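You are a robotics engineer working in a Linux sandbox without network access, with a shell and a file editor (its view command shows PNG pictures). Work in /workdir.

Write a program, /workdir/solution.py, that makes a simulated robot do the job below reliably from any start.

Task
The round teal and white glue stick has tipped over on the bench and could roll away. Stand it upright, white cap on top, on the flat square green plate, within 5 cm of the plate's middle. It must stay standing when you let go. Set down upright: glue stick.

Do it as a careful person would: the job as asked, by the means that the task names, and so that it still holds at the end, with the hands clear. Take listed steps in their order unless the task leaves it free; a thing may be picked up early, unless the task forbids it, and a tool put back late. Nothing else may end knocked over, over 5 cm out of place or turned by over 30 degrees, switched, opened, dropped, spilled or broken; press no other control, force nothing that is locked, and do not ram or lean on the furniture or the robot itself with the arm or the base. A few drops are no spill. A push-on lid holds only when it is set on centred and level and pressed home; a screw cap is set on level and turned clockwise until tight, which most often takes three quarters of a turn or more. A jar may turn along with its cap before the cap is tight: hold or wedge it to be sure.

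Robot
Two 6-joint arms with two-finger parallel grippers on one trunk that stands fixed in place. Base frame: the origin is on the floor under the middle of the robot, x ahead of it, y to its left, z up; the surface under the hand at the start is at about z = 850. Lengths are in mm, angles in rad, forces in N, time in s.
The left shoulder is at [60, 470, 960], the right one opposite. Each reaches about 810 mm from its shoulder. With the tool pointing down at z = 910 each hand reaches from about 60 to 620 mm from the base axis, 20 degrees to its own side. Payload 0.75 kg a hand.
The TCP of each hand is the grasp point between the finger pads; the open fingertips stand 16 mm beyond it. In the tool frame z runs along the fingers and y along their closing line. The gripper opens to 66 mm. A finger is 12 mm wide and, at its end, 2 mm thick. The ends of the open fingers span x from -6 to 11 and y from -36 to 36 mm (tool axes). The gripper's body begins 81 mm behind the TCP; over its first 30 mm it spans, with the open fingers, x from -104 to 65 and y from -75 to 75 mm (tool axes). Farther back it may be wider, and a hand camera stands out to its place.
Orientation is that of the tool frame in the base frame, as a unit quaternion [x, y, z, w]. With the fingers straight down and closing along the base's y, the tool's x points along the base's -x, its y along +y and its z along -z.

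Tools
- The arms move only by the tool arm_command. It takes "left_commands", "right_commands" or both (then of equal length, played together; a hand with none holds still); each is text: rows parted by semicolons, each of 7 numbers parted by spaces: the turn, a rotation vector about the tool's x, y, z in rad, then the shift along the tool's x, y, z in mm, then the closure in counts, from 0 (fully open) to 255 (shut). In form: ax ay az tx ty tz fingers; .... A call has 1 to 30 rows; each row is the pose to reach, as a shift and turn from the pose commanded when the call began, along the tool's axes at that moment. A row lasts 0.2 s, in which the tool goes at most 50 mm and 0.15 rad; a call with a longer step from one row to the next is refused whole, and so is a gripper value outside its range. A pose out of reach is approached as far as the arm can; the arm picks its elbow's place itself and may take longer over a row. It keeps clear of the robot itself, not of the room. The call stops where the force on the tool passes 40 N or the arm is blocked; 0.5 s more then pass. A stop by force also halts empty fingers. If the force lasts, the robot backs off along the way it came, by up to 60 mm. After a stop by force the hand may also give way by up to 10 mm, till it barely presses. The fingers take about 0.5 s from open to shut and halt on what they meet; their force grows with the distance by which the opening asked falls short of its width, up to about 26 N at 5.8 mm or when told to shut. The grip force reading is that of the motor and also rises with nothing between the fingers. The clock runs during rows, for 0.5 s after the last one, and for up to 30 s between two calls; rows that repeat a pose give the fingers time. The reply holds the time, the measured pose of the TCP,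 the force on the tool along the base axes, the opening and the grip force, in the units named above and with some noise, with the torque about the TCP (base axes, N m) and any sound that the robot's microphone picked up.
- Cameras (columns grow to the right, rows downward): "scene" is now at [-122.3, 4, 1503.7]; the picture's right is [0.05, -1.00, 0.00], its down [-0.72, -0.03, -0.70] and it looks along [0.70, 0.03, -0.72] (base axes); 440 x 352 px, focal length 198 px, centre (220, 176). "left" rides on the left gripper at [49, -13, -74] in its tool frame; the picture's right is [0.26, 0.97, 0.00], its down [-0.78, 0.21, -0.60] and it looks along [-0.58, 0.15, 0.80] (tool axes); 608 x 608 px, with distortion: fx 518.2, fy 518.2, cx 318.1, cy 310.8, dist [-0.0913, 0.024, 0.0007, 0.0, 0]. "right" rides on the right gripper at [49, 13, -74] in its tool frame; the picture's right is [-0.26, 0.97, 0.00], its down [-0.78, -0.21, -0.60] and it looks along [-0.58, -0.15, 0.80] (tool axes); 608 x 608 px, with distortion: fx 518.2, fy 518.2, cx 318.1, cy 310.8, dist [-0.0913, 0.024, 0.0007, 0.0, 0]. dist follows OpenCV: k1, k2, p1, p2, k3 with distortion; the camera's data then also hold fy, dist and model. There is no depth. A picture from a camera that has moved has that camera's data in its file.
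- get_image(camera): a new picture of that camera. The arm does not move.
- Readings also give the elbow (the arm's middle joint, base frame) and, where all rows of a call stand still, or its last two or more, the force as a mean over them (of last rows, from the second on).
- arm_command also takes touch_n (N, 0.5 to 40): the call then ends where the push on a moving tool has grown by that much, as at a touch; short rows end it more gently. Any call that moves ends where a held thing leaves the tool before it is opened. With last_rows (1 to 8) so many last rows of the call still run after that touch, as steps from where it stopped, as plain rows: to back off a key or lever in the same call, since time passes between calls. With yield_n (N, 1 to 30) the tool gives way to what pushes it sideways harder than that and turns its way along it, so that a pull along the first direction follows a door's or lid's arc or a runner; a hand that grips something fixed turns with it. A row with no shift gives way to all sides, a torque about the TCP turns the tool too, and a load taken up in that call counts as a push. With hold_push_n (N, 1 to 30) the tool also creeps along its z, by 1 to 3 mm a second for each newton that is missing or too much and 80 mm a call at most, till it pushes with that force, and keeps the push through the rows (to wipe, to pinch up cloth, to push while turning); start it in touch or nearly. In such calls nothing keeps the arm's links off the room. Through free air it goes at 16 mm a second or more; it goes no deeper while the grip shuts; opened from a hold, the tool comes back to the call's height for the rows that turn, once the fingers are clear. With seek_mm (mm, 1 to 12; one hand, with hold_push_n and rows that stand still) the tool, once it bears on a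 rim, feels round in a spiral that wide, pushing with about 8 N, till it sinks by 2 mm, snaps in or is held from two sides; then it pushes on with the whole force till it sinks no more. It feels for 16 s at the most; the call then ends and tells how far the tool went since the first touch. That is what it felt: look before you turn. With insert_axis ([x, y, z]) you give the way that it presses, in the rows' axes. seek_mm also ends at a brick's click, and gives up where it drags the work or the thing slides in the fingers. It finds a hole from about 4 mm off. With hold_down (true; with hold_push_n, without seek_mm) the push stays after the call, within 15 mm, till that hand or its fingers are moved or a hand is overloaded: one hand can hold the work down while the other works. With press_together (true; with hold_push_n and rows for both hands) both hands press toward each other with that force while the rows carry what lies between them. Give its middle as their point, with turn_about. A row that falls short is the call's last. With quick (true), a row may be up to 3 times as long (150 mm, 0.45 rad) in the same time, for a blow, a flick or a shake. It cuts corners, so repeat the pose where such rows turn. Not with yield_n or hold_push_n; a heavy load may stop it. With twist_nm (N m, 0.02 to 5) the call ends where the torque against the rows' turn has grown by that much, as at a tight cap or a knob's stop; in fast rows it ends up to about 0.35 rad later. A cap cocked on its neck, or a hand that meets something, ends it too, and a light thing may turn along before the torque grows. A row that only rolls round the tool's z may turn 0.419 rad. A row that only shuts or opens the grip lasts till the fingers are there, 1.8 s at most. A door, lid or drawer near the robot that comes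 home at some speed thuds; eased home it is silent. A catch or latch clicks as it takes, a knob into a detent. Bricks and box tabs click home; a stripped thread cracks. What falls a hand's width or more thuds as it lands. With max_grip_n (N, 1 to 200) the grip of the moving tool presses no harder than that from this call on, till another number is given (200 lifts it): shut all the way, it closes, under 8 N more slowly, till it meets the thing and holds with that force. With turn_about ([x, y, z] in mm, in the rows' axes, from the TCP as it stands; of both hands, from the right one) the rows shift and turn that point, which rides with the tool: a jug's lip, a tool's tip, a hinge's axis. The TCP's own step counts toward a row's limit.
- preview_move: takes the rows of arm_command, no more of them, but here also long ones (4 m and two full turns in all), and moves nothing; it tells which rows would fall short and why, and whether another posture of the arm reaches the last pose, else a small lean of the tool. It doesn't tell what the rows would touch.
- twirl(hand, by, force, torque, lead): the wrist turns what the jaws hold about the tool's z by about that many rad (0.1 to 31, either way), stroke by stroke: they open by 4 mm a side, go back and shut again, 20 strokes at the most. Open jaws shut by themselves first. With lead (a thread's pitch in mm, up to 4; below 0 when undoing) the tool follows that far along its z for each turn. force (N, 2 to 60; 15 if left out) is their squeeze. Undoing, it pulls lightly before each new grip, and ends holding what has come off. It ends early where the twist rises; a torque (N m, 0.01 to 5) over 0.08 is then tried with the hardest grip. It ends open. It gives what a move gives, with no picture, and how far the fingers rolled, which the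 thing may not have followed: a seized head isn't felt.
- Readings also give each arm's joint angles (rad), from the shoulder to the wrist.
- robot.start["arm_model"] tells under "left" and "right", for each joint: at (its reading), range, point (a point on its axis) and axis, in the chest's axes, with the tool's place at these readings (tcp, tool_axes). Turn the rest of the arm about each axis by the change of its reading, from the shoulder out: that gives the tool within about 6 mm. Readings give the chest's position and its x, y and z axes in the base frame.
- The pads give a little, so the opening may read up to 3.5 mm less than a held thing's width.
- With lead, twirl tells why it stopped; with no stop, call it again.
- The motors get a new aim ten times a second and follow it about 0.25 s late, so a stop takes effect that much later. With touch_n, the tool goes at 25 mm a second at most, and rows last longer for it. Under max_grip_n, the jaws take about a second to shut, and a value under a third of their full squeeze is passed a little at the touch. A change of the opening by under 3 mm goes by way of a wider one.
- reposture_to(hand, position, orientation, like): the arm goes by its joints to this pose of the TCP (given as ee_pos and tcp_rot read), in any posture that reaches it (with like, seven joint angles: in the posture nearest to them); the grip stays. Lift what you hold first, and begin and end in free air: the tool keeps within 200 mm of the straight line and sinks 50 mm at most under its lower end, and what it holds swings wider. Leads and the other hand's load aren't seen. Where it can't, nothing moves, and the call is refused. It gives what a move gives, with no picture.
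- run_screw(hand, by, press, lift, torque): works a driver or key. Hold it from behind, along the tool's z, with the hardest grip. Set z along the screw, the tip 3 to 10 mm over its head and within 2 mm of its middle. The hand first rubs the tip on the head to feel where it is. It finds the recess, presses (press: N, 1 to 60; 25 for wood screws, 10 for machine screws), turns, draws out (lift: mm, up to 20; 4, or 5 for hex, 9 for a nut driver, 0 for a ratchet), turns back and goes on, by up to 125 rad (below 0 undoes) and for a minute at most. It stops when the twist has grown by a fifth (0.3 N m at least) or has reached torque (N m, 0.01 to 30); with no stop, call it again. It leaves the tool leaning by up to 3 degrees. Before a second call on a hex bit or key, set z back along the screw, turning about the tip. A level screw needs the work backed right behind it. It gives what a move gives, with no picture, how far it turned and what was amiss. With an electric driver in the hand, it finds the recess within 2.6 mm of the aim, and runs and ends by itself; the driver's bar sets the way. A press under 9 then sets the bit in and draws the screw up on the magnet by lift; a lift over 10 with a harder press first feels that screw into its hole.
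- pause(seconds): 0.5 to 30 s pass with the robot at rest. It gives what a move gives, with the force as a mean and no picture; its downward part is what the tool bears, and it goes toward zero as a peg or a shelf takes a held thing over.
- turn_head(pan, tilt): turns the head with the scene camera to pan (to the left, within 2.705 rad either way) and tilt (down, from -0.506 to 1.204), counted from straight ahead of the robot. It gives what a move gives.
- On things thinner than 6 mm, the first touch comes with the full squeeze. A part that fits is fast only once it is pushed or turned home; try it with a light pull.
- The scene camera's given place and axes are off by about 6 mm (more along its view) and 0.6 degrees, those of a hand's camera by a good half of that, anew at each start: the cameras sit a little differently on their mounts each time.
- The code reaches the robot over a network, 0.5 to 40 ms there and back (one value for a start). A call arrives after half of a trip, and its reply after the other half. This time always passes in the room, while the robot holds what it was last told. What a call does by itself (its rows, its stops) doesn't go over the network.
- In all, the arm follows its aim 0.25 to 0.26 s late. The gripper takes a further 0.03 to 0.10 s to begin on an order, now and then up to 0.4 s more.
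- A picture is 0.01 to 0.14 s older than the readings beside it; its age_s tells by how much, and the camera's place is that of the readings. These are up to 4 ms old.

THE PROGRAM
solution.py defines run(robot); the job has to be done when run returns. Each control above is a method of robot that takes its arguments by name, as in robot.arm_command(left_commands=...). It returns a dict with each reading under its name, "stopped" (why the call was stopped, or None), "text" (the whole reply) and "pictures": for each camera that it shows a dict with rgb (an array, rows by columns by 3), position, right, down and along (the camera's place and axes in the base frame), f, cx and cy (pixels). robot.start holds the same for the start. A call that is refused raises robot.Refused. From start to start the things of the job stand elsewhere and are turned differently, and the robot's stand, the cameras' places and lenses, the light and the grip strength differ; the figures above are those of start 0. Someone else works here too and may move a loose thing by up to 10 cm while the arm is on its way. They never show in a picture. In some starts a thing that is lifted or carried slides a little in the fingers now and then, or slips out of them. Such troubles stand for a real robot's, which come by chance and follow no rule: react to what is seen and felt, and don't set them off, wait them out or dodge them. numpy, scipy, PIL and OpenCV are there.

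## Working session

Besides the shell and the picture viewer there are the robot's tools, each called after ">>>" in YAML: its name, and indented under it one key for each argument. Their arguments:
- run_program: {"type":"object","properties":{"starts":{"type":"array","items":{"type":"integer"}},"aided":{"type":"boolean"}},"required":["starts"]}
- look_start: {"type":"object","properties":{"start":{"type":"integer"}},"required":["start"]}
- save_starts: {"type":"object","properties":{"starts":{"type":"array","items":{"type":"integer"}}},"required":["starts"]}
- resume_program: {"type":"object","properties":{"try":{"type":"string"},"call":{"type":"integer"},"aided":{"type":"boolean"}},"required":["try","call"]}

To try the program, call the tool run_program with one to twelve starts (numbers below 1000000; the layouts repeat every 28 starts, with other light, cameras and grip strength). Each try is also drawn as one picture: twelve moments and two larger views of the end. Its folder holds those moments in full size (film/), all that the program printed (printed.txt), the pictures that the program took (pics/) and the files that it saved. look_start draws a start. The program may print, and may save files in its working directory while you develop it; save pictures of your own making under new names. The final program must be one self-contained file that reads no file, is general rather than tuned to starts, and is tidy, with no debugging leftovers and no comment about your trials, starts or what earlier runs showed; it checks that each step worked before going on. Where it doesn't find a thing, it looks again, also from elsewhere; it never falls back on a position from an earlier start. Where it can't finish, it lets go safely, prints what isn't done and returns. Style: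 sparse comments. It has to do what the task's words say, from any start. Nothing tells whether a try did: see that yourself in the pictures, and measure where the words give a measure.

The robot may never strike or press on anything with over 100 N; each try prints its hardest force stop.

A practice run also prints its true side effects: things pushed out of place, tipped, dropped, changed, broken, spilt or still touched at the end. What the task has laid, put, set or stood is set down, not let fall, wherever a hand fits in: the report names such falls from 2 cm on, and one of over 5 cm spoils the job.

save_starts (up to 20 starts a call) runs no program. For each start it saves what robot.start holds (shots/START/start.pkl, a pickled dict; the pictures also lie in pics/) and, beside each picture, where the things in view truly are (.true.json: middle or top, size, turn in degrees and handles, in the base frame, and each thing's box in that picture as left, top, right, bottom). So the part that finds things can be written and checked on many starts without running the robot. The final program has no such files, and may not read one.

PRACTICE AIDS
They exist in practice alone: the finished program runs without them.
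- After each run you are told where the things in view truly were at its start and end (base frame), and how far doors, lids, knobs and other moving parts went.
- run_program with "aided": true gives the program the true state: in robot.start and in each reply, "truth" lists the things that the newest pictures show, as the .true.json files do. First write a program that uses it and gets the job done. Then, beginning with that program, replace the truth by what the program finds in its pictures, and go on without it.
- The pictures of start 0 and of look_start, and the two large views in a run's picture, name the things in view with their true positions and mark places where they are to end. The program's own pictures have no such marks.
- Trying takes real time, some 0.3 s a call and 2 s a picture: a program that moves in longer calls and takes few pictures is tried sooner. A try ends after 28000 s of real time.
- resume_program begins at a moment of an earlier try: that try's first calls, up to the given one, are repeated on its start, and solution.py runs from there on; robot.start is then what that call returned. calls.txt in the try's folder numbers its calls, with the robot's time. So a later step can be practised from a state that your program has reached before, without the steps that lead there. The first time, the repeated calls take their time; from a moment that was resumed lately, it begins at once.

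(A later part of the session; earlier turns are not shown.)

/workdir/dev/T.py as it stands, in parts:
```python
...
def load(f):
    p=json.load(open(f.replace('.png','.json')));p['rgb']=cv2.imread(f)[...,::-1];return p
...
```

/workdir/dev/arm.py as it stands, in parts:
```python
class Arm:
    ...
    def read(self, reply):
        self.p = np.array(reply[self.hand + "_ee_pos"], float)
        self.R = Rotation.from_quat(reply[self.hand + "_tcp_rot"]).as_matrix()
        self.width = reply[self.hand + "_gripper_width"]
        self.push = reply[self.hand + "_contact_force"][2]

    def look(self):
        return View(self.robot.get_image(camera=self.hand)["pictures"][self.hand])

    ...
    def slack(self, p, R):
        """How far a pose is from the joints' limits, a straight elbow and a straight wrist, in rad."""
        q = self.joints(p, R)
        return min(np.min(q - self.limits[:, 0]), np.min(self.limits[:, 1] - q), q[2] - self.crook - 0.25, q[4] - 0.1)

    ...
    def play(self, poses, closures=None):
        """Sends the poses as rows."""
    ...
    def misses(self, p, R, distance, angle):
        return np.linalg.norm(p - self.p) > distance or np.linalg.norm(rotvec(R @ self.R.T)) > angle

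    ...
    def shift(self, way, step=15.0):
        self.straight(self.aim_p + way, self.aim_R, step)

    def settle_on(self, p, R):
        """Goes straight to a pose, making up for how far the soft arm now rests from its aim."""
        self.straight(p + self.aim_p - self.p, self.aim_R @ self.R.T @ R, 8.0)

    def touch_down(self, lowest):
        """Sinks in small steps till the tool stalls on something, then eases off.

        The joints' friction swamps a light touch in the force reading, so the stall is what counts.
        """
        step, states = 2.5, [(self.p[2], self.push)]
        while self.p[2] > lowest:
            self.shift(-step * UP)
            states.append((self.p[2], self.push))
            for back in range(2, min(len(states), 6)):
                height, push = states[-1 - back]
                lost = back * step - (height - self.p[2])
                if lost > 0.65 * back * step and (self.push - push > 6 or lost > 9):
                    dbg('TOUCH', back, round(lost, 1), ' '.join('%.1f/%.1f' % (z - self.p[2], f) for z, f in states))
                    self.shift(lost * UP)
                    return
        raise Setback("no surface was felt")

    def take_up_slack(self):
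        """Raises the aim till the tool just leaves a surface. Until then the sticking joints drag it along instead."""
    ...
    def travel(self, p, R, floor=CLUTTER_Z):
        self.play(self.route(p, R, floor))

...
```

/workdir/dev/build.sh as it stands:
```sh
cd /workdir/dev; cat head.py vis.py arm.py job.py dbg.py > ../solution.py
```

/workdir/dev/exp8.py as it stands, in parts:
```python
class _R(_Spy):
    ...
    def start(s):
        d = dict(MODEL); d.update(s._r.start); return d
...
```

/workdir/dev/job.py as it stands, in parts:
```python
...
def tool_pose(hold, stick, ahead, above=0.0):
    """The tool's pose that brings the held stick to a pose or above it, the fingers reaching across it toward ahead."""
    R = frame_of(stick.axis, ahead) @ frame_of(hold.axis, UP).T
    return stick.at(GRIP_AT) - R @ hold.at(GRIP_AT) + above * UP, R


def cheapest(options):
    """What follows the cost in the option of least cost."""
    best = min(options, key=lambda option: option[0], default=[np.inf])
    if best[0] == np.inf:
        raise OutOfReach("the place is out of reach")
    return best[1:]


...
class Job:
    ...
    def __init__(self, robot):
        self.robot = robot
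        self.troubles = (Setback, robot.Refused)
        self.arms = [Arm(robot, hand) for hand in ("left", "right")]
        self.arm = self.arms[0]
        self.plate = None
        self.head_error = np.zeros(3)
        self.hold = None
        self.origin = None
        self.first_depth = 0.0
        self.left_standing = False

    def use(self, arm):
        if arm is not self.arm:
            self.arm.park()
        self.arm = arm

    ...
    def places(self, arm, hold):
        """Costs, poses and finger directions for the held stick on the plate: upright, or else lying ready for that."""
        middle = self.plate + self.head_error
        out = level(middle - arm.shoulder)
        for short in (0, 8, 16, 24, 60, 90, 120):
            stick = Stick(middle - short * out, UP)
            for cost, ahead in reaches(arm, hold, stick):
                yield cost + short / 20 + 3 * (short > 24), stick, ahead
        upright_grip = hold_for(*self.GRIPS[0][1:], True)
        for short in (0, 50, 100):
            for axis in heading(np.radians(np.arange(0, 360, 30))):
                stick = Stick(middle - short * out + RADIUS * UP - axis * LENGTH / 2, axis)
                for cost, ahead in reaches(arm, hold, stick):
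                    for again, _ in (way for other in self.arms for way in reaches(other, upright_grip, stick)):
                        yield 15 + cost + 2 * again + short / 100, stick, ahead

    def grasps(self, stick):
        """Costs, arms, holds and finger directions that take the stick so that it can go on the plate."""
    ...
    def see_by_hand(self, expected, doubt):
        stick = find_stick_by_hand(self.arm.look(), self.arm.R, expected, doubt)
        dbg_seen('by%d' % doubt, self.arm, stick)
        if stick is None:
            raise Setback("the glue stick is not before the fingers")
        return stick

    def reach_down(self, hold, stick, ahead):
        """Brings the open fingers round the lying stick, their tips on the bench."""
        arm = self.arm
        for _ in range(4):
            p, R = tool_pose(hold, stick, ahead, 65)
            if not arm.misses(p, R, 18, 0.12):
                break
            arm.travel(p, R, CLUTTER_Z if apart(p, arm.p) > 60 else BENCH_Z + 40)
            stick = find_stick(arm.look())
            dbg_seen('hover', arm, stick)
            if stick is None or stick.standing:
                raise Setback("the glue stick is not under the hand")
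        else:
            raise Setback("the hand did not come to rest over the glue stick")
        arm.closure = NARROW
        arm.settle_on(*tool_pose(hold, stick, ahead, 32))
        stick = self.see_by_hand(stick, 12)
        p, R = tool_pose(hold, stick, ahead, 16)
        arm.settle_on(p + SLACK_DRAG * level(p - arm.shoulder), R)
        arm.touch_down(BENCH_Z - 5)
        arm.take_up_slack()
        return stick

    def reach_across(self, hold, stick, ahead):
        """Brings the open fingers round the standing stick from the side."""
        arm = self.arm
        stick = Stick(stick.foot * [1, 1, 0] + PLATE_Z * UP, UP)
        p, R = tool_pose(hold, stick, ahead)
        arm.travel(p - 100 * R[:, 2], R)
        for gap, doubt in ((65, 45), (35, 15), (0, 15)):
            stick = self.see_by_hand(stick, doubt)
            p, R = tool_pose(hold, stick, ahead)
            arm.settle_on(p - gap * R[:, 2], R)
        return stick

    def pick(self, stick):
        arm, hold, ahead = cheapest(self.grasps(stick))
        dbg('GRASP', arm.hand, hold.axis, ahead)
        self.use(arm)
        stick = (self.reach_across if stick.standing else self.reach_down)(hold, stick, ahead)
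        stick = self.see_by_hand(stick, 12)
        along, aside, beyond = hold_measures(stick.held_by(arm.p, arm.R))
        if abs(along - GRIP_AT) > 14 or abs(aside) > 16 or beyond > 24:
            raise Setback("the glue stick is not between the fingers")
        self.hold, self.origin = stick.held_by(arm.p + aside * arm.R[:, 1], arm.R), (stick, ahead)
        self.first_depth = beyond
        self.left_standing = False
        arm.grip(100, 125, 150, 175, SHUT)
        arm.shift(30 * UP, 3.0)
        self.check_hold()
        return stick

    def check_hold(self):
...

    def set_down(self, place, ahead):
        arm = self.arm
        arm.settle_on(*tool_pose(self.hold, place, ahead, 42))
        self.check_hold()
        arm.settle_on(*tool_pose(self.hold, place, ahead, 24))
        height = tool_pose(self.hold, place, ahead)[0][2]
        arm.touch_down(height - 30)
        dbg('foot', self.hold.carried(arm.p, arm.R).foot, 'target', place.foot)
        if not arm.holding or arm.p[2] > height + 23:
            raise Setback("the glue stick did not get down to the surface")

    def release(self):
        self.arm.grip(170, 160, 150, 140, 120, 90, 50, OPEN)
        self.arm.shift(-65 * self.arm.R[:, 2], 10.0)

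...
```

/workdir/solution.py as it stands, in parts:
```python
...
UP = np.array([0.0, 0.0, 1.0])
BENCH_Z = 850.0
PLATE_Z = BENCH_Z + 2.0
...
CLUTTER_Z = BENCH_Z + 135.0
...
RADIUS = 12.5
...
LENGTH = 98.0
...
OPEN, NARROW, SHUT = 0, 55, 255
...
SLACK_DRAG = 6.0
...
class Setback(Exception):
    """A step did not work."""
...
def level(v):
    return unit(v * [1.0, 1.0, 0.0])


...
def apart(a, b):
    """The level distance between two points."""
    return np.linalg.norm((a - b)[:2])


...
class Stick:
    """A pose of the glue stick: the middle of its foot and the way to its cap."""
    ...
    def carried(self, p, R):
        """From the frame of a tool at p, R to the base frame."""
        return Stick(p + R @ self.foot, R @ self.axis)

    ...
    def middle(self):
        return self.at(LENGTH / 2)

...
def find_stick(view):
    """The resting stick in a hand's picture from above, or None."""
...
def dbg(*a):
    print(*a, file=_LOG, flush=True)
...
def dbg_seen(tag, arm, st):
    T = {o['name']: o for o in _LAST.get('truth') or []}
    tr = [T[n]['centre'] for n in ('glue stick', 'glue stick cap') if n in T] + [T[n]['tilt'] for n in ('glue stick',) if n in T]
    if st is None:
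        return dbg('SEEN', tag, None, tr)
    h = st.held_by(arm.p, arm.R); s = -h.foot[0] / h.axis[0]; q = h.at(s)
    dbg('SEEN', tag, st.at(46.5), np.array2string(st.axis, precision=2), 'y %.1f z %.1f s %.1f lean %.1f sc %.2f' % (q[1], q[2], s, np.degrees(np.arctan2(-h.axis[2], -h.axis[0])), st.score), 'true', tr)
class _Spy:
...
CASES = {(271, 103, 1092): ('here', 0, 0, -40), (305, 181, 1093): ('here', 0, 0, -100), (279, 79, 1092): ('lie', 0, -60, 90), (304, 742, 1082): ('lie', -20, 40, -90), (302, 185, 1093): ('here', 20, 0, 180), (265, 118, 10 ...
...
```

View /workdir/runs/031_start13/film.png

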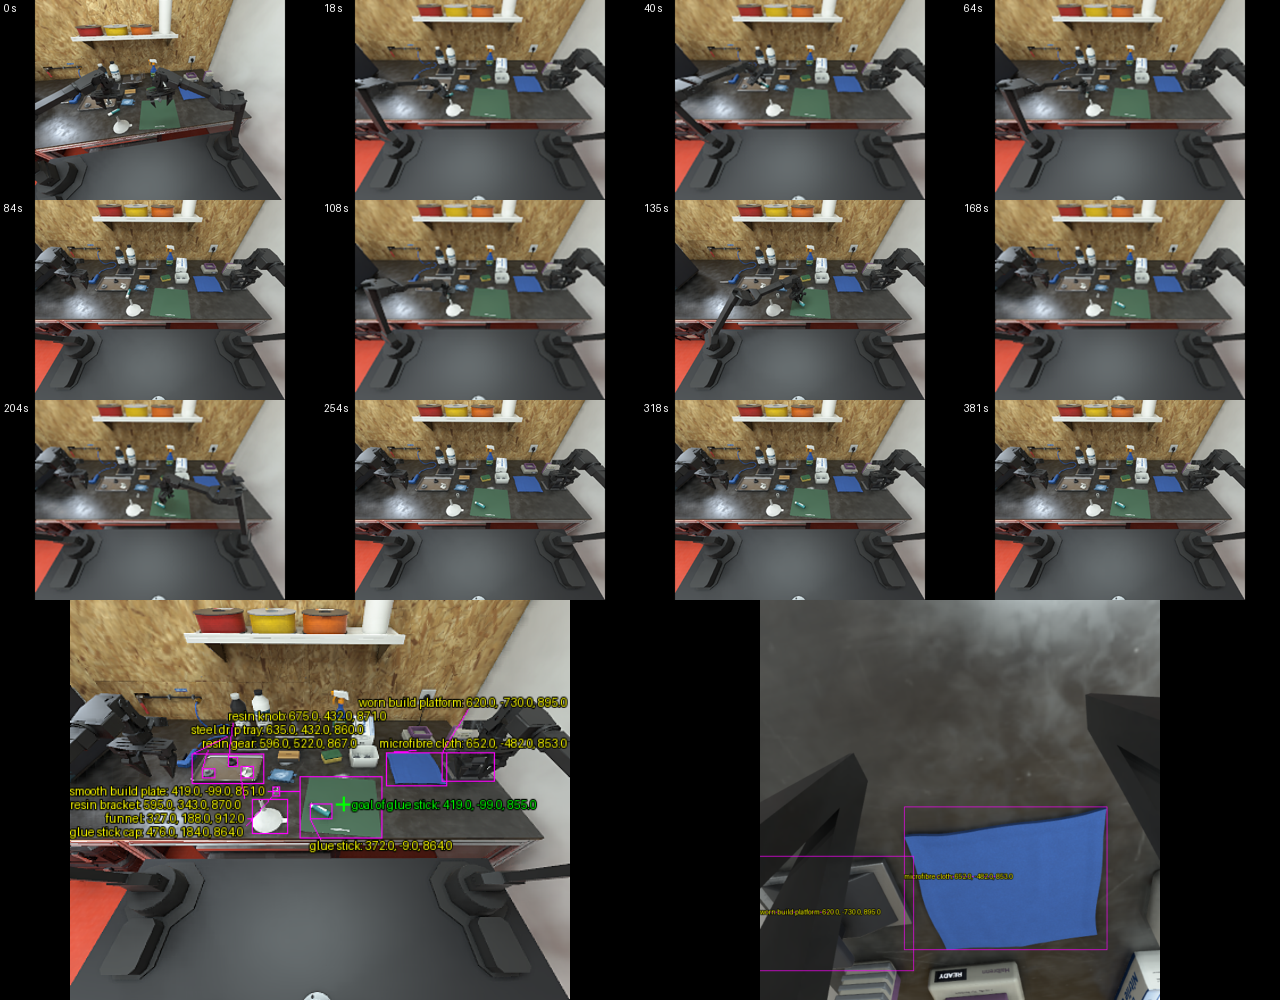

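```bash
cd /workdir/runs && ls 031_start13/pics | head -80 | tr '\n' ' '; echo; sed -n '/t 6[0-9]\.[0-9] l/,/SETUP DONE/p' 031_start13/log.txt | cut -c1-190 | tail -28; grep -n "" 031_start13/calls.txt | sed -n 50,80p | cut -c1-110; cat ../dev/mont.py
```

```text
000_left.json 000_left.png 000_right.json 000_right.png 000_scene.json 000_scene.png 005_scene.json 005_scene.png 007_left.json 007_left.png 010_left.json 010_left.png 012_left.json 012_left.png 034_left.json 034_left.png 038_left.json 038_left.png 040_left.json 040_left.png 042_left.json 042_left.png 045_left.json 045_left.png 047_left.json 047_left.png 049_left.json 049_left.png 052_left.json 052_left.png 054_left.json 054_left.png 056_left.json 056_left.png 059_left.json 059_left.png 061_left.json 061_left.png 063_left.json 063_left.png 066_left.json 066_left.png 067_scene.json 067_scene.png 069_left.json 069_left.png 094_scene.json 094_scene.png 097_left.json 097_left.png 099_left.json 099_left.png 101_left.json 101_left.png 117_left.json 117_left.png 121_left.json 121_left.png 123_left.json 123_left.png 126_left.json 126_left.png 128_left.json 128_left.png 130_left.json 130_left.png 133_left.json 133_left.png 135_left.json 135_left.png 137_left.json 137_left.png 140_left.json 140_left.png 142_left.json 142_left.png 144_left.json 144_left.png 146_left.json 146_left.png 
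   t 61.6 l [493.1 275.4 892.5] err [ 0.5 -0.9  6. ] [-0.9 -0.3  0.5] F [ 3.5 -2.8  6.7] w 23.3 q [ 0.5   0.31  1.79 -0.3   0.72 -2.44]  []
   t 62.3 l [493.1 275.1 890.2] err [ 0.5 -1.2  6.2] [-0.7 -0.3  0.4] F [ 2.4 -0.7  5.4] w 23.3 q [ 0.5   0.31  1.79 -0.3   0.71 -2.44]  []
   t 63.0 l [493.6 274.9 888.4] err [ 1.  -1.4  6.9] [-0.7 -0.3  0.4] F [ 2.2 -1.4  6.5] w 23.3 q [ 0.5   0.32  1.79 -0.3   0.71 -2.44]  []
   t 63.7 l [493.6 274.8 886.1] err [ 1.  -1.5  7.1] [-0.7 -0.4  0.3] F [ 3.6 -1.8  6.3] w 23.3 q [ 0.5   0.32  1.8  -0.3   0.7  -2.43]  []
   t 64.4 l [493.8 274.  885.4] err [ 1.2 -2.3  8.9] [-0.8 -0.7  0.1] F [ 3.2 -3.1  8.4] w 23.3 q [ 0.5   0.32  1.8  -0.31  0.69 -2.43]  []
   t 65.1 l [493.9 273.4 884.4] err [ 1.3 -2.9 10.4] [-0.9 -0.7 -0. ] F [ 3.8 -3.3  8.6] w 23.3 q [ 0.51  0.32  1.8  -0.31  0.69 -2.43]  []
   t 65.8 l [494.4 272.5 882.8] err [ 1.8 -3.8 11.3] [-1.  -0.8 -0.2] F [ 2.4 -3.4  9.4] w 23.3 q [ 0.51  0.33  1.8  -0.31  0.68 -2.43]  []
   t 66.5 l [494.3 272.3 878.5] err [ 1.7 -4.   9.5] [-0.9 -0.5 -0.2] F [ 1.7 -3.1  6.7] w 23.3 q [ 0.51  0.34  1.8  -0.31  0.67 -2.43]  []
   t 67.2 l [493.7 272.8 875.5] err [ 1.1 -3.5  9. ] [-0.7 -0.4 -0.3] F [ 3.2 -3.4  7.1] w 23.3 q [ 0.51  0.34  1.81 -0.31  0.67 -2.43]  []
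   t 67.9 l [493.6 272.9 872.7] err [ 1.  -3.4  8.7] [-0.7 -0.3 -0.2] F [ 3.1 -3.6  8.1] w 23.3 q [ 0.51  0.35  1.81 -0.31  0.66 -2.42]  []
   t 68.6 l [493.8 272.8 869. ] err [ 1.2 -3.5  7.5] [-0.8 -0.3 -0.1] F [ 2.5 -3.4  7.6] w 23.3 q [ 0.51  0.35  1.81 -0.32  0.65 -2.42]  []
   t 69.3 l [494.3 272.8 868.8] err [ 1.7 -3.5  9.8] [-0.8 -0.4 -0.1] F [-0.7 -1.   9.7] w 23.3 q [ 0.51  0.35  1.81 -0.32  0.65 -2.41]  []
   t 70.0 l [495.4 272.8 868.3] err [ 2.8 -3.5 11.8] [-0.9 -0.8 -0. ] F [ 1.9 -2.  11.7] w 23.3 q [ 0.5   0.35  1.81 -0.33  0.64 -2.41]  ['heard: pop']
   t 70.7 l [496.5 272.7 868.3] err [ 3.9 -3.6 14.3] [-1.  -1.1 -0. ] F [ 3.1 -3.6 13.5] w 23.3 q [ 0.5   0.35  1.81 -0.33  0.63 -2.4 ]  []
   t 71.4 l [496.9 272.4 868. ] err [ 4.3 -3.9 16.5] [-1.1 -1.4  0. ] F [ 3.5 -2.3 15.8] w 23.3 q [ 0.5   0.35  1.82 -0.34  0.63 -2.4 ]  []
TOUCH 3 6.7 24.5/6.7 22.2/5.4 20.4/6.5 18.1/6.3 17.4/8.4 16.4/8.6 14.8/9.4 10.5/6.7 7.5/7.1 4.7/8.1 1.0/7.6 0.8/9.7 0.3/11.7 0.3/13.5 0.0/15.8
   t 72.1 l [496.9 272.4 868.1] err [ 4.3 -3.9  9.9] [-1.1 -1.4 -0.1] F [-3.2 -0.1  4.7] w 23.3 q [ 0.5   0.35  1.82 -0.34  0.63 -2.4 ]  []
foot [549.6 272.4 861.3] target [546.4 274.2 862.5]
   t 75.4 l [497.4 283.7 868.7] err [ 4.8  7.4 10.5] [-0.1 -0.7  0.5] F [-5.4  9.1 12.6] w 64.5 q [ 0.49  0.35  1.82 -0.34  0.65 -2.41]  []
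   t 77.3 l [468.2 274.3 910.2] err [ 1.  -0.8 -7.8] [0.2 0.9 0.6] F [13.5 -6.7 -4.5] w 65.9 q [ 0.54  0.23  1.83 -0.3   0.79 -2.42]  []
=== SETUP DONE
50:50 52.1 s get_image
51:51 54.0 s arm_command
52:52 54.0 s get_image
53:53 56.1 s arm_command
54:54 56.1 s get_image
55:55 57.7 s arm_command
56:56 57.7 s get_image
57:57 58.5 s get_image
58:58 59.8 s arm_command
59:59 59.8 s get_image
60:60 61.6 s arm_command
61:61 62.3 s arm_command
62:62 63.0 s arm_command
63:63 63.7 s arm_command
64:64 64.4 s arm_command
65:65 65.1 s arm_command
66:66 65.8 s arm_command
67:67 66.5 s arm_command
68:68 67.2 s arm_command
69:69 67.9 s arm_command
70:70 68.6 s arm_command
71:71 69.3 s arm_command
72:72 70.0 s arm_command
73:73 70.7 s arm_command
74:74 71.4 s arm_command
75:75 72.1 s arm_command
76:76 75.4 s arm_command
77:77 77.3 s arm_command
78:78 83.4 s arm_command
79:79 84.4 s turn_head
80:80 84.4 s get_image
import sys,cv2,numpy as np
out,cols,size=sys.argv[1],int(sys.argv[2]),int(sys.argv[3])
ims=[]
for f in sys.argv[4:]:
    im=cv2.imread(f);k=size/max(im.shape[:2]);im=cv2.resize(im,None,fx=k,fy=k,interpolation=cv2.INTER_AREA if k<1 else cv2.INTER_CUBIC)
    c=np.zeros((size,size,3),np.uint8);c[:im.shape[0],:im.shape[1]]=im[:size,:size]
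    cv2.putText(c,'/'.join(f.split('/')[1:]).replace('pics/','').replace('.png','').replace('start','s'),(3,14),0,0.45,(0,255,255),1);ims.append(c)
while len(ims)%cols: ims.append(ims[0]*0)
cv2.imwrite(out,np.vstack([np.hstack(ims[k:k+cols]) for k in range(0,len(ims),cols)]))
```

```bash
cd /workdir/runs && grep -B8 -A3 "short by\|out of reach" 031_start10/log.txt | cut -c1-420 | head -30; echo ======; grep -E "SEEN|PLACE|GRASP|heard|left the tool|SETUP|survey" 031_start4/log.txt | cut -c1-200 | head -50
```

```text
   t 61.1 l [484.4 222.4 872.5] err [ 2.  -2.1  5.6] [-0.8 -0.1  0. ] F [ 3.7 -1.9  5. ] w 23.4 q [ 0.55  0.9   0.82 -0.06  1.82 -0.14]  []
   t 61.8 l [484.3 222.5 870. ] err [ 1.9 -2.   5.6] [-0.8  0.   0. ] F [-0.2  0.1  4.2] w 23.4 q [ 0.55  0.9   0.82 -0.06  1.82 -0.14]  []
   t 62.5 l [484.8 222.2 869.6] err [ 2.4 -2.3  7.7] [-0.9 -0.2 -0. ] F [ 5.8 -3.1  8.6] w 23.4 q [ 0.55  0.9   0.82 -0.06  1.81 -0.14]  []
   t 63.2 l [484.9 222.3 869.2] err [ 2.5 -2.2  9.8] [-0.9 -0.3  0. ] F [ 20.7 -13.1  15.1] w 23.4 q [ 0.55  0.9   0.83 -0.06  1.81 -0.14]  ['heard: pop']
TOUCH 2 4.2 17.7/3.8 14.8/5.0 12.5/4.7 9.7/3.4 8.2/5.9 5.8/4.7 3.3/5.0 0.8/4.2 0.4/8.6 0.0/15.1
   t 64.0 l [484.7 222.3 869.4] err [ 2.3 -2.2  5.8] [-0.9 -0.2 -0. ] F [-2.5  1.9  6.7] w 23.4 q [ 0.55  0.9   0.83 -0.06  1.81 -0.14]  []
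foot [443.  254.4 869.6] target [441.8 255.2 862.5]
   t 66.5 l [489.9 230.4 868.9] err [7.5 5.9 5.3] [-0.1 -1.   0.8] F [18.7 -5.9  9.3] w 64.9 q [ 0.54  0.9   0.83 -0.08  1.8  -0.14]  ['heard: snap']
   t 68.4 l [499.5 210.1 917.4] err [-1.6  2.5 -6.1] [-0.8  0.1  0.3] F [-14.3  10.   -1.1] w 65.7 q [ 0.56  1.09  0.3  -0.07  2.15 -0.15]  ['left hand out of reach, approached as far as the arm can: row 7 (row 7: joint 5 at its end (1 is at the shoulder); short by 9.0 mm and 0.0 rad)']
   t 69.1 l [499.5 210.  917.5] err [ 0.  -0.1  0.1] [-0.  -0.1 -0. ] F [-12.9   9.2  -0.2] w 65.7 q [ 0.56  1.09  0.3  -0.07  2.15 -0.15]  []
   t 70.1 l [499.7 209.9 919.4] err [-14.9  12.4 -44. ] [-0.  -0.1 -0. ] F [-8.3  4.6  1.3] w 65.7 q [ 0.56  1.11  0.26 -0.07  2.18 -0.16]  ['left hand out of reach, approached as far as the arm can: row 1 (row 1: joint 5 at its end (1 is at the shoulder); short by 7.0 mm and 0.0 rad)']
=== SETUP DONE
   t 73.1 l [ 332.8  468.4 1097.3] err [ 2.7 -1.7 -2.8] [ 0.   0.7 -0.8] F [11.8 -1.3  7.2] w 65.7 q [ 0.01 -0.27  1.74  0.    1.69 -0.01]  []
survey [ 461.3 -140.1  852. ] [(array([499.2, 228.9, 862.5]), array([ 0.8, -0.6,  0. ]), np.float64(0.86)), (array([496.4, 229.4, 862.5]), array([ 0.8, -0.6,  0. ]), np.float64(0.85))]
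======
SEEN top [477.5 274.9 855.8] [-0.52  0.85  0.01] y -4.8 z 200.2 s -38.2 lean 25.3 sc 0.95 true []
GRASP left [-0.9  0.  -0.4] [ 0.  0. -1.]
SEEN hover [478.9 274.4 855.9] [-0.52  0.85  0.02] y -1.6 z 85.7 s 17.1 lean 26.4 sc 0.91 true []
SEEN by12 [479.7 274.  856.3] [-0.52  0.85  0.02] y 0.8 z 39.6 s 37.8 lean 25.1 sc 0.82 true []
SEEN by12 [479.9 274.1 856.2] [-0.52  0.85  0.02] y -2.9 z 10.6 s 50.7 lean 22.8 sc 0.79 true []
SEEN held [483.  276.3 883.9] [-0.5   0.86  0.02] y -6.1 z 11.9 s 49.2 lean 23.2 sc 0.68 true []
PLACE [487.1 324.5 862.5] [-0.2 -1.   0. ] [ 0.  0. -1.] plate [452.2 -94.7 852. ] [0. 0. 0.]
   t 37.3 l [479.2 278.8 998.1] err [  0.2   0.4 -11.9] [-1.   2.4  2.4] F [ 7.  -3.2  6.3] w 0.0 q [0.32 0.18 1.59 0.29 1.11 2.25] stopped in row 4 (left hand): the held thing left the tool; the comm
=== SETUP DONE
survey [452.6 -94.6 852. ] [(array([476.7, 266.1, 862.5]), array([-0.5,  0.9,  0. ]), np.float64(0.93)), (array([477. , 264.2, 862.5]), array([-0.5,  0.9,  0. ]), np.float64(0.91))]
SEEN top [474.4 271.3 855.7] [-0.48  0.88  0.01] y 1.0 z 199.2 s -37.9 lean 25.3 sc 0.96 true []
GRASP left [-0.9  0.  -0.4] [ 0.  0. -1.]
SEEN hover [475.7 270.3 855.8] [-0.48  0.88  0.02] y -1.7 z 85.1 s 17.5 lean 26.1 sc 0.91 true []
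SEEN by12 [476.5 269.8 856.2] [-0.48  0.87  0.02] y 0.7 z 37.9 s 40.4 lean 25.1 sc 0.77 true []
SEEN by12 [476.6 270.1 856.4] [-0.48  0.88  0.02] y -0.1 z 10.6 s 50.5 lean 23.0 sc 0.66 true []
SEEN held [482.2 272.  884.7] [-0.47  0.88  0.02] y -5.7 z 11.8 s 50.4 lean 23.0 sc 0.70 true []
PLACE [451.9 -91.5 852. ] [0. 0. 1.] [ 0.8 -0.6  0. ] plate [452.6 -94.6 852. ] [-0.7  3.1 -0. ]
SEEN held [493.1 263.8 987.5] [-0.39  0.92  0.06] y -5.8 z 11.6 s 50.2 lean 22.9 sc 0.64 true []
SEEN held [520.5 227.  999.1] [-0.08  0.96  0.26] y -5.8 z 11.8 s 50.2 lean 23.0 sc 0.73 true []
SEEN held [540.3 167.5 996.7] [0.17 0.83 0.53] y -5.6 z 14.0 s 50.9 lean 23.5 sc 0.83 true []
SEEN held [538.8  86.3 995.8] [0.29 0.57 0.77] y -5.6 z 14.7 s 51.4 lean 23.8 sc 0.81 true []
SEEN held [ 511.3   -3.6 1005.5] [0.21 0.26 0.94] y -6.0 z 14.9 s 51.5 lean 24.0 sc 0.79 true []
SEEN held [459.5 -88.5 989.1] [-0.01  0.01  1.  ] y -5.9 z 14.4 s 51.7 lean 23.8 sc 0.79 true []
SEEN held [461.7 -92.6 961.7] [-0.02  0.02  1.  ] y -6.2 z 14.6 s 51.9 lean 23.8 sc 0.76 true []
SEEN held [451.  -91.3 939.4] [-0.01 -0.    1.  ] y -5.5 z 14.2 s 51.8 lean 23.8 sc 0.73 true []
SEEN by15 [449.4 -94.4 896.4] [-0.04 -0.03  1.  ] y -8.2 z 82.8 s 22.8 lean 26.6 sc 1.00 true []
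survey [453.4 -94.2 852. ] [(array([443.4, -93.8, 901. ]), array([0., 0., 1.]), np.float64(0.82)), (array([464.1, -96.1, 862.5]), array([ 1. , -0.1,  0. ]), np.float64(0.79))]
```

```bash
cd /workdir/dev && cp job.py old/job_v3.py && cp arm.py old/arm_v3.py && python - <<'E'
import re
a=open('arm.py').read()
a=a.replace('''    def touch_down(self, lowest):
        """Sinks in small steps till the tool stalls on something, then eases off.
''','''    def touch_down(self, lowest):
        """Sinks in small steps to the height lowest. True if the tool stalled on something first; it then eases off.
''')
a=a.replace('''                    self.shift(lost * UP)
                    return
        raise Setback("no surface was felt")
''','''                    self.shift(lost * UP)
                    return True
        return False
''')
open('arm.py','w').write(a)
j=open('job.py').read()
old=j[j.index('    def reach_down('):j.index('    def reach_across(')]
new='''    def hover(self, stick):
        """Brings a hand to rest over the lying stick. Returns a hold, the stick as seen there and a finger direction."""
        arm, hold, ahead = cheapest(self.grasps(stick))
        for _ in range(5):
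            if arm.slack(*tool_pose(hold, stick, ahead)) < 0.02:
                arm, hold, ahead = cheapest(self.grasps(stick))
            dbg('GRASP', arm.hand, hold.axis, ahead)
            self.use(arm)
            p, R = tool_pose(hold, stick, ahead, 65)
            if not arm.misses(p, R, 18, 0.12):
                return hold, stick, ahead
            arm.travel(p, R, CLUTTER_Z if apart(p, arm.p) > 60 else BENCH_Z + 40)
            stick = find_stick(arm.look())
            dbg_seen('hover', arm, stick)
            if stick is None or stick.standing:
                raise Setback("the glue stick is not under the hand")
        raise Setback("the hand did not come to rest over the glue stick")

    def reach_down(self, stick):
        """Brings the open fingers round the lying stick, their tips just off the bench."""
        hold, stick, ahead = self.hover(stick)
        arm = self.arm
        arm.closure = NARROW
        arm.settle_on(*tool_pose(hold, stick, ahead, 32))
        stick = self.see_by_hand(stick, 12)
        p, R = tool_pose(hold, stick, ahead, 16)
        arm.settle_on(p + SLACK_DRAG * level(p - arm.shoulder), R)
        if not arm.touch_down(BENCH_Z - 5):
            raise Setback("the bench was not felt")
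        arm.take_up_slack()
        return stick, ahead

'''
j=j.replace(old,new)
j=j.replace('''    def reach_across(self, hold, stick, ahead):
        """Brings the open fingers round the standing stick from the side."""
        arm = self.arm
''','''    def reach_across(self, stick):
        """Brings the open fingers round the standing stick from the side."""
        arm, hold, ahead = cheapest(self.grasps(stick))
        dbg('GRASP', arm.hand, hold.axis, ahead)
        self.use(arm)
''')
j=j.replace('''            arm.settle_on(p - gap * R[:, 2], R)
        return stick
''','''            arm.settle_on(p - gap * R[:, 2], R)
        return stick, ahead
''')
j=j.replace('''        arm, hold, ahead = cheapest(self.grasps(stick))
        dbg('GRASP', arm.hand, hold.axis, ahead)
        self.use(arm)
        stick = (self.reach_across if stick.standing else self.reach_down)(hold, stick, ahead)
        stick = self.see_by_hand(stick, 12)
''','''        stick, ahead = self.reach_across(stick) if stick.standing else self.reach_down(stick)
        arm, stick = self.arm, self.see_by_hand(stick, 12)
''')
j=j.replace('''        self.first_depth = beyond
''','''        self.first_depth = beyond
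        self.lying_z = PLATE_Z + RADIUS if stick.standing else stick.middle[2] + PLATE_Z - BENCH_Z
''')
j=j.replace('''        self.first_depth = 0.0
''','''        self.first_depth = 0.0
        self.lying_z = PLATE_Z + RADIUS
''')
j=j.replace('''                stick = Stick(middle - short * out + RADIUS * UP - axis * LENGTH / 2, axis)
''','''                stick = Stick(middle - short * out + (self.lying_z - PLATE_Z) * UP - axis * LENGTH / 2, axis)
''')
old=j[j.index('    def set_down('):j.index('    def release(')]
new='''    def set_down(self, place, ahead):
        """Lowers the stick onto its foot. A lying one stops just short, as pressing it down would lever the cap off."""
        arm = self.arm
        arm.settle_on(*tool_pose(self.hold, place, ahead, 42))
        self.check_hold()
        arm.settle_on(*tool_pose(self.hold, place, ahead, 24))
        height = tool_pose(self.hold, place, ahead)[0][2]
        felt = arm.touch_down(height - 30 if place.standing else height + 8)
        dbg('foot', self.hold.carried(arm.p, arm.R).foot, 'target', place.foot)
        if not arm.holding or arm.p[2] > height + 23 or (place.standing and not felt):
            raise Setback("the glue stick did not get down to the surface")

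'''
j=j.replace(old,new)
open('job.py','w').write(j)
E
cat > mkexp10.py <<'E'
# forced drop in the k-th leg of the first carry
import pickle,sys
cases = eval(sys.argv[1])
keys = {tuple(round(v) for v in pickle.load(open(f'../shots/{i}/start.pkl','rb'))['left_ee_pos']): c for i, c in cases.items()}
print('CASES =', repr(keys))
print('''
def run(robot):
    p0 = np.array(robot.start['left_ee_pos'])
    leg = CASES[min(CASES, key=lambda k: np.linalg.norm(p0 - k))]
    print('forced drop at row', leg)
    J = Job(_Spy(robot))
    def carry_along(rows):
        del J.carry_along
        n = min(leg + 4, len(rows))
        J.arm.play(rows[:n], [SHUT] * min(leg, n - 2) + [120] * (n - min(leg, n - 2)))
        dbg('=== SETUP DONE')
        raise Setback('forced drop')
    J.carry_along = carry_along
    J.run()
''')
E
sh build.sh && python mkexp10.py "{0:5, 3:8, 5:11, 8:14, 9:17, 11:20, 12:23, 14:26}" >> ../solution.py; python -c "import ast;ast.parse(open('../solution.py').read())"
```

```text
(no output)
```

```bash
cd /workdir/dev && sed -i 's/as pressing it down would lever the cap off/as pressing it down could pop its cap/' job.py && sh build.sh && python mkexp10.py "{0:5, 3:8, 5:11, 8:14, 9:17, 11:20, 12:23, 14:26}" >> ../solution.py; grep -c "" ../solution.py
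```

```text
921
```

>>> run_program:
  starts: [0,3,5,8,9,11,12,14]

```text
start 0: the program ran to its end; ended at 112 s after 105 calls; force stops 0; side effects: none; picture: runs/032_start0/film.png
truly, at the start (base frame, mm): glue stick middle [474.0, 320.0, 863.0], turned 33.0 degrees; smooth build plate middle [435.0, -125.0, 851.0], turned -97.0 degrees; funnel middle [327.0, 238.0, 912.0], turned -89.0 degrees; glue stick cap middle [454.0, 351.0, 863.0], turned 33.0 degrees; cured resin cover middle [580.0, 220.0, 858.0], turned -101.0 degrees
truly, at the end (base frame, mm): glue stick middle [431.0, -125.0, 898.0], turned -51.0 degrees; smooth build plate middle [435.0, -125.0, 851.0], turned -97.0 degrees; funnel middle [327.0, 238.0, 912.0], turned -89.0 degrees; resin bracket middle [595.0, 390.0, 870.0], turned -114.0 degrees; resin gear middle [595.0, 570.0, 867.0], turned -90.0 degrees; steel drip tray middle [635.0, 480.0, 860.0], turned -90.0 degrees; glue stick cap middle [431.0, -125.0, 935.0], turned -51.0 degrees; microfibre cloth middle [652.0, -432.0, 853.0], its own corners [[532.0, -309.0, 853.0], [527.0, -543.0, 854.0], [764.0, -550.0, 853.0], [769.0, -316.0, 853.0]], 100% lying open; resin knob middle [675.0, 480.0, 871.0], turned -78.0 degrees; worn build platform middle [620.0, -680.0, 895.0], turned -90.0 degrees; cured resin cover middle [580.0, 220.0, 858.0], turned -101.0 degrees
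truly, parts that move: top drawer unit drawer slides from 0 (shut) to 375 (open) mm: 0 at the start, 0 to 0 on the way, 0 at the end; second drawer unit drawer slides from 0 (shut) to 375 (open) mm: 0 at the start, 0 to 0 on the way, 0 at the end
forced drop at row 5
Setback: forced drop
Done: the glue stick stands in the middle of the green plate.

start 3: the program ran to its end; ended at 108 s after 97 calls; force stops 0; side effects: none; picture: runs/032_start3/film.png
truly, at the start (base frame, mm): glue stick middle [524.0, 320.0, 863.0], turned 33.0 degrees; smooth build plate middle [486.0, -91.0, 851.0], turned -76.0 degrees; funnel middle [377.0, 238.0, 912.0], turned -89.0 degrees; glue stick cap middle [504.0, 351.0, 863.0], turned 33.0 degrees; cured resin cover middle [630.0, 220.0, 858.0], turned -101.0 degrees
truly, at the end (base frame, mm): glue stick middle [472.0, -93.0, 898.0], turned -69.0 degrees; smooth build plate middle [486.0, -91.0, 851.0], turned -76.0 degrees; funnel middle [377.0, 238.0, 912.0], turned -89.0 degrees; resin bracket middle [645.0, 390.0, 870.0], turned -114.0 degrees; resin gear middle [645.0, 570.0, 867.0], turned -90.0 degrees; steel drip tray middle [685.0, 480.0, 860.0], turned -90.0 degrees; glue stick cap middle [472.0, -93.0, 935.0], turned -69.0 degrees; microfibre cloth middle [702.0, -432.0, 853.0], its own corners [[582.0, -309.0, 853.0], [577.0, -543.0, 854.0], [814.0, -550.0, 853.0], [819.0, -316.0, 853.0]], 100% lying open
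truly, parts that move: top drawer unit drawer slides from 0 (shut) to 375 (open) mm: 0 at the start, 0 to 0 on the way, 0 at the end; second drawer unit drawer slides from 0 (shut) to 375 (open) mm: 0 at the start, 0 to 0 on the way, 0 at the end
forced drop at row 8
Setback: forced drop
Done: the glue stick stands in the middle of the green plate.

start 5: the program ran to its end; ended at 119 s after 80 calls; force stops 0; side effects: glue was dropped, not set down; picture: runs/032_start5/film.png
truly, at the start (base frame, mm): glue stick middle [424.0, 220.0, 863.0], turned 33.0 degrees; smooth build plate middle [391.0, -240.0, 851.0], turned -2.0 degrees; funnel middle [277.0, 138.0, 912.0], turned -89.0 degrees; glue stick cap middle [404.0, 251.0, 863.0], turned 33.0 degrees; cured resin cover middle [530.0, 120.0, 858.0], turned -101.0 degrees; resin bracket middle [545.0, 290.0, 870.0], turned -114.0 degrees
truly, at the end (base frame, mm): glue stick middle [625.0, 105.0, 863.0], turned -1.0 degrees; smooth build plate middle [391.0, -240.0, 851.0], turned -2.0 degrees; resin gear middle [545.0, 470.0, 867.0], turned -90.0 degrees; steel drip tray middle [585.0, 380.0, 860.0], turned -90.0 degrees; resin bracket middle [545.0, 290.0, 870.0], turned -114.0 degrees; microfibre cloth middle [602.0, -532.0, 853.0], its own corners [[482.0, -409.0, 853.0], [477.0, -643.0, 854.0], [714.0, -650.0, 853.0], [719.0, -416.0, 853.0]], 100% lying open; resin knob middle [625.0, 380.0, 871.0], turned -78.0 degrees; funnel middle [277.0, 138.0, 912.0], turned -89.0 degrees; blow gun middle [670.0, 655.0, 863.0], turned -90.0 degrees; scrap tub middle [650.0, -280.0, 880.0], turned -90.0 degrees; worn build platform middle [570.0, -780.0, 895.0], turned -90.0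 degrees
truly, parts that move: top drawer unit drawer slides from 0 (shut) to 375 (open) mm: 0 at the start, 0 to 0 on the way, 0 at the end
forced drop at row 11
Setback: forced drop
Setback: the place is out of reach
Setback: the place is out of reach
Setback: the place is out of reach
Setback: the place is out of reach
Setback: the place is out of reach
Setback: the place is out of reach
Setback: the place is out of reach
Not done: the glue stick was not seen standing in the middle of the green plate.

start 8: the program ran to its end; ended at 120 s after 79 calls; force stops 0; side effects: glue was dropped, not set down; picture: runs/032_start8/film.png
truly, at the start (base frame, mm): glue stick middle [474.0, 270.0, 863.0], turned 33.0 degrees; smooth build plate middle [439.0, -184.0, 851.0], turned 5.0 degrees; funnel middle [327.0, 188.0, 912.0], turned -89.0 degrees; resin gear middle [595.0, 520.0, 867.0], turned -90.0 degrees; blow gun trigger middle [701.0, 684.0, 862.0], turned to -0.0 degrees (shut 0.0, open 12.0); blow gun middle [720.0, 705.0, 863.0], turned -90.0 degrees
truly, at the end (base frame, mm): glue stick middle [640.0, 81.0, 863.0], turned -104.0 degrees; smooth build plate middle [439.0, -184.0, 851.0], turned 5.0 degrees; funnel middle [327.0, 188.0, 912.0], turned -89.0 degrees; resin gear middle [595.0, 520.0, 867.0], turned -90.0 degrees; resin bracket middle [595.0, 340.0, 870.0], turned -114.0 degrees; steel drip tray middle [635.0, 430.0, 860.0], turned -90.0 degrees; microfibre cloth middle [652.0, -482.0, 853.0], its own corners [[532.0, -359.0, 853.0], [527.0, -593.0, 854.0], [764.0, -600.0, 853.0], [769.0, -366.0, 853.0]], 100% lying open; resin knob middle [675.0, 430.0, 871.0], turned -78.0 degrees; worn build platform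 middle [620.0, -730.0, 895.0], turned -90.0 degrees
truly, parts that move: blow gun trigger turns from 0 (shut) to 12 (open) degrees: -0 at the start, -0 to -0 on the way, -0 at the end; top drawer unit drawer slides from 0 (shut) to 375 (open) mm: 0 at the start, 0 to 0 on the way, 0 at the end; second drawer unit drawer slides from 0 (shut) to 375 (open) mm: 0 at the start, 0 to 0 on the way, 0 at the end
forced drop at row 14
Setback: forced drop
Setback: the place is out of reach
Setback: the place is out of reach
Setback: the place is out of reach
Setback: the place is out of reach
Setback: the place is out of reach
Setback: the place is out of reach
Setback: the place is out of reach
Not done: the glue stick was not seen standing in the middle of the green plate.

start 9: the program ran to its end; ended at 125 s after 74 calls; force stops 0; side effects: glue was dropped, not set down; picture: runs/032_start9/film.png
truly, at the start (base frame, mm): glue stick middle [474.0, 270.0, 863.0], turned 33.0 degrees; smooth build plate middle [462.0, -92.0, 851.0], turned 95.0 degrees; funnel middle [327.0, 188.0, 912.0], turned -89.0 degrees; glue stick cap middle [454.0, 301.0, 863.0], turned 33.0 degrees; cured resin cover middle [580.0, 170.0, 858.0], turned -101.0 degrees; resin bracket middle [595.0, 340.0, 870.0], turned -114.0 degrees
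truly, at the end (base frame, mm): glue stick middle [628.0, -30.0, 864.0], turned 73.0 degrees; smooth build plate middle [462.0, -92.0, 851.0], turned 95.0 degrees; funnel middle [327.0, 188.0, 912.0], turned -89.0 degrees; resin gear middle [595.0, 520.0, 867.0], turned -90.0 degrees; resin bracket middle [595.0, 340.0, 870.0], turned -114.0 degrees; steel drip tray middle [635.0, 430.0, 860.0], turned -90.0 degrees; microfibre cloth middle [652.0, -482.0, 853.0], its own corners [[532.0, -359.0, 853.0], [527.0, -593.0, 854.0], [764.0, -600.0, 853.0], [769.0, -366.0, 853.0]], 100% lying open; resin knob middle [675.0, 430.0, 871.0], turned -78.0 degrees; worn build platform middle [620.0, -730.0, 895.0], turned -90.0 degrees
truly, parts that move: top drawer unit drawer slides from 0 (shut) to 375 (open) mm: 0 at the start, 0 to 0 on the way, 0 at the end; second drawer unit drawer slides from 0 (shut) to 375 (open) mm: 0 at the start, 0 to 0 on the way, 0 at the end
forced drop at row 17
Setback: forced drop
Setback: the place is out of reach
Setback: the place is out of reach
Setback: the place is out of reach
Setback: the place is out of reach
Setback: the place is out of reach
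Setback: the place is out of reach
Setback: the place is out of reach
Not done: the glue stick was not seen standing in the middle of the green plate.

start 11: the program ran to its end; ended at 110 s after 98 calls; force stops 0; side effects: none; picture: runs/032_start11/film.png
truly, at the start (base frame, mm): glue stick middle [424.0, 320.0, 863.0], turned 33.0 degrees; smooth build plate middle [374.0, -133.0, 851.0], turned -178.0 degrees; funnel middle [277.0, 238.0, 912.0], turned -89.0 degrees; glue stick cap middle [404.0, 351.0, 863.0], turned 33.0 degrees; cured resin cover middle [530.0, 220.0, 858.0], turned -101.0 degrees; resin bracket middle [545.0, 390.0, 870.0], turned -114.0 degrees; sanding block middle [670.0, 200.0, 865.0], turned -90.0 degrees; steel drip tray middle [585.0, 480.0, 860.0], turned -90.0 degrees; resin knob middle [625.0, 480.0, 871.0], turned -78.0 degrees; top drawer unit drawer middle [387.0, 280.0, 650.0], slid to 0.0 (shut 0.0, open 375.0); resin gear middle [545.0, 570.0, 867.0], turned -90.0 degrees; scrap tub middle [650.0, -180.0, 880.0], turned -90.0 degrees
truly, at the end (base frame, mm): glue stick middle [361.0, -120.0, 898.0], turned 88.0 degrees; smooth build plate middle [374.0, -133.0, 851.0], turned -178.0 degrees; funnel middle [277.0, 238.0, 912.0], turned -89.0 degrees; resin bracket middle [545.0, 390.0, 870.0], turned -114.0 degrees; resin gear middle [545.0, 570.0, 867.0], turned -90.0 degrees; steel drip tray middle [585.0, 480.0, 860.0], turned -90.0 degrees; microfibre cloth middle [602.0, -432.0, 853.0], its own corners [[482.0, -309.0, 853.0], [477.0, -543.0, 854.0], [714.0, -550.0, 853.0], [719.0, -316.0, 853.0]], 100% lying open; resin knob middle [625.0, 480.0, 871.0], turned -78.0 degrees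; worn build platform middle [570.0, -680.0, 895.0], turned -90.0 degrees; glue stick cap middle [361.0, -120.0, 935.0], turned 88.0 degrees; cured resin cover middle [530.0, 220.0, 858.0], turned -101.0 degrees
truly, parts that move: top drawer unit drawer slides from 0 (shut) to 375 (open) mm: 0 at the start, 0 to 0 on the way, 0 at the end
forced drop at row 20
Setback: forced drop
Done: the glue stick stands in the middle of the green plate.

start 12: the program ran to its end; ended at 118 s after 106 calls; force stops 0; side effects: glue was dropped, not set down; picture: runs/032_start12/film.png
truly, at the start (base frame, mm): glue stick middle [424.0, 270.0, 863.0], turned 33.0 degrees; smooth build plate middle [350.0, -153.0, 851.0], turned -1.0 degrees; funnel middle [277.0, 188.0, 912.0], turned -89.0 degrees; glue stick cap middle [404.0, 301.0, 863.0], turned 33.0 degrees; cured resin cover middle [530.0, 170.0, 858.0], turned -101.0 degrees; resin bracket middle [545.0, 340.0, 870.0], turned -114.0 degrees
truly, at the end (base frame, mm): glue stick middle [353.0, -136.0, 898.0], turned 176.0 degrees; smooth build plate middle [350.0, -153.0, 851.0], turned -1.0 degrees; resin gear middle [545.0, 520.0, 867.0], turned -90.0 degrees; resin bracket middle [545.0, 340.0, 870.0], turned -114.0 degrees; funnel middle [277.0, 188.0, 912.0], turned -89.0 degrees; steel drip tray middle [585.0, 430.0, 860.0], turned -90.0 degrees; microfibre cloth middle [602.0, -482.0, 853.0], its own corners [[482.0, -359.0, 853.0], [477.0, -593.0, 854.0], [714.0, -600.0, 853.0], [719.0, -366.0, 853.0]], 100% lying open; glue stick cap middle [353.0, -136.0, 935.0], turned 176.0 degrees; resin knob middle [625.0, 430.0, 871.0], turned -78.0 degrees; worn build platform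 middle [570.0, -730.0, 895.0], turned -90.0 degrees; cured resin cover middle [530.0, 170.0, 858.0], turned -101.0 degrees; blow gun middle [670.0, 705.0, 863.0], turned -90.0 degrees
truly, parts that move: blow gun trigger turns from 0 (shut) to 12 (open) degrees: -0 at the start, -0 to -0 on the way, -0 at the end; top drawer unit drawer slides from 0 (shut) to 375 (open) mm: 0 at the start, 0 to 0 on the way, 0 at the end
forced drop at row 23
Setback: forced drop
Done: the glue stick stands in the middle of the green plate.

start 14: the program ran to its end; ended at 121 s after 102 calls; force stops 0; side effects: none; picture: runs/032_start14/film.png
truly, at the start (base frame, mm): glue stick middle [424.0, 270.0, 863.0], turned 33.0 degrees; smooth build plate middle [388.0, -151.0, 851.0], turned -98.0 degrees; funnel middle [277.0, 188.0, 912.0], turned -89.0 degrees; glue stick cap middle [404.0, 301.0, 863.0], turned 33.0 degrees; cured resin cover middle [530.0, 170.0, 858.0], turned -101.0 degrees; resin bracket middle [545.0, 340.0, 870.0], turned -114.0 degrees; sanding block middle [670.0, 150.0, 865.0], turned -90.0 degrees
truly, at the end (base frame, mm): glue stick middle [395.0, -144.0, 898.0], turned 105.0 degrees; smooth build plate middle [388.0, -151.0, 851.0], turned -98.0 degrees; resin gear middle [545.0, 520.0, 867.0], turned -90.0 degrees; resin bracket middle [545.0, 340.0, 870.0], turned -114.0 degrees; funnel middle [277.0, 188.0, 912.0], turned -89.0 degrees; steel drip tray middle [585.0, 430.0, 860.0], turned -90.0 degrees; microfibre cloth middle [602.0, -482.0, 853.0], its own corners [[482.0, -359.0, 853.0], [477.0, -593.0, 854.0], [714.0, -600.0, 853.0], [719.0, -366.0, 853.0]], 100% lying open; glue stick cap middle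 [395.0, -144.0, 935.0], turned 105.0 degrees; resin knob middle [625.0, 430.0, 871.0], turned -78.0 degrees; worn build platform middle [570.0, -730.0, 895.0], turned -90.0 degrees; cured resin cover middle [530.0, 170.0, 858.0], turned -101.0 degrees; blow gun middle [670.0, 705.0, 863.0], turned -90.0 degrees
truly, parts that move: top drawer unit drawer slides from 0 (shut) to 375 (open) mm: 0 at the start, 0 to 0 on the way, 0 at the end
forced drop at row 26
Setback: forced drop
Done: the glue stick stands in the middle of the green plate.
```

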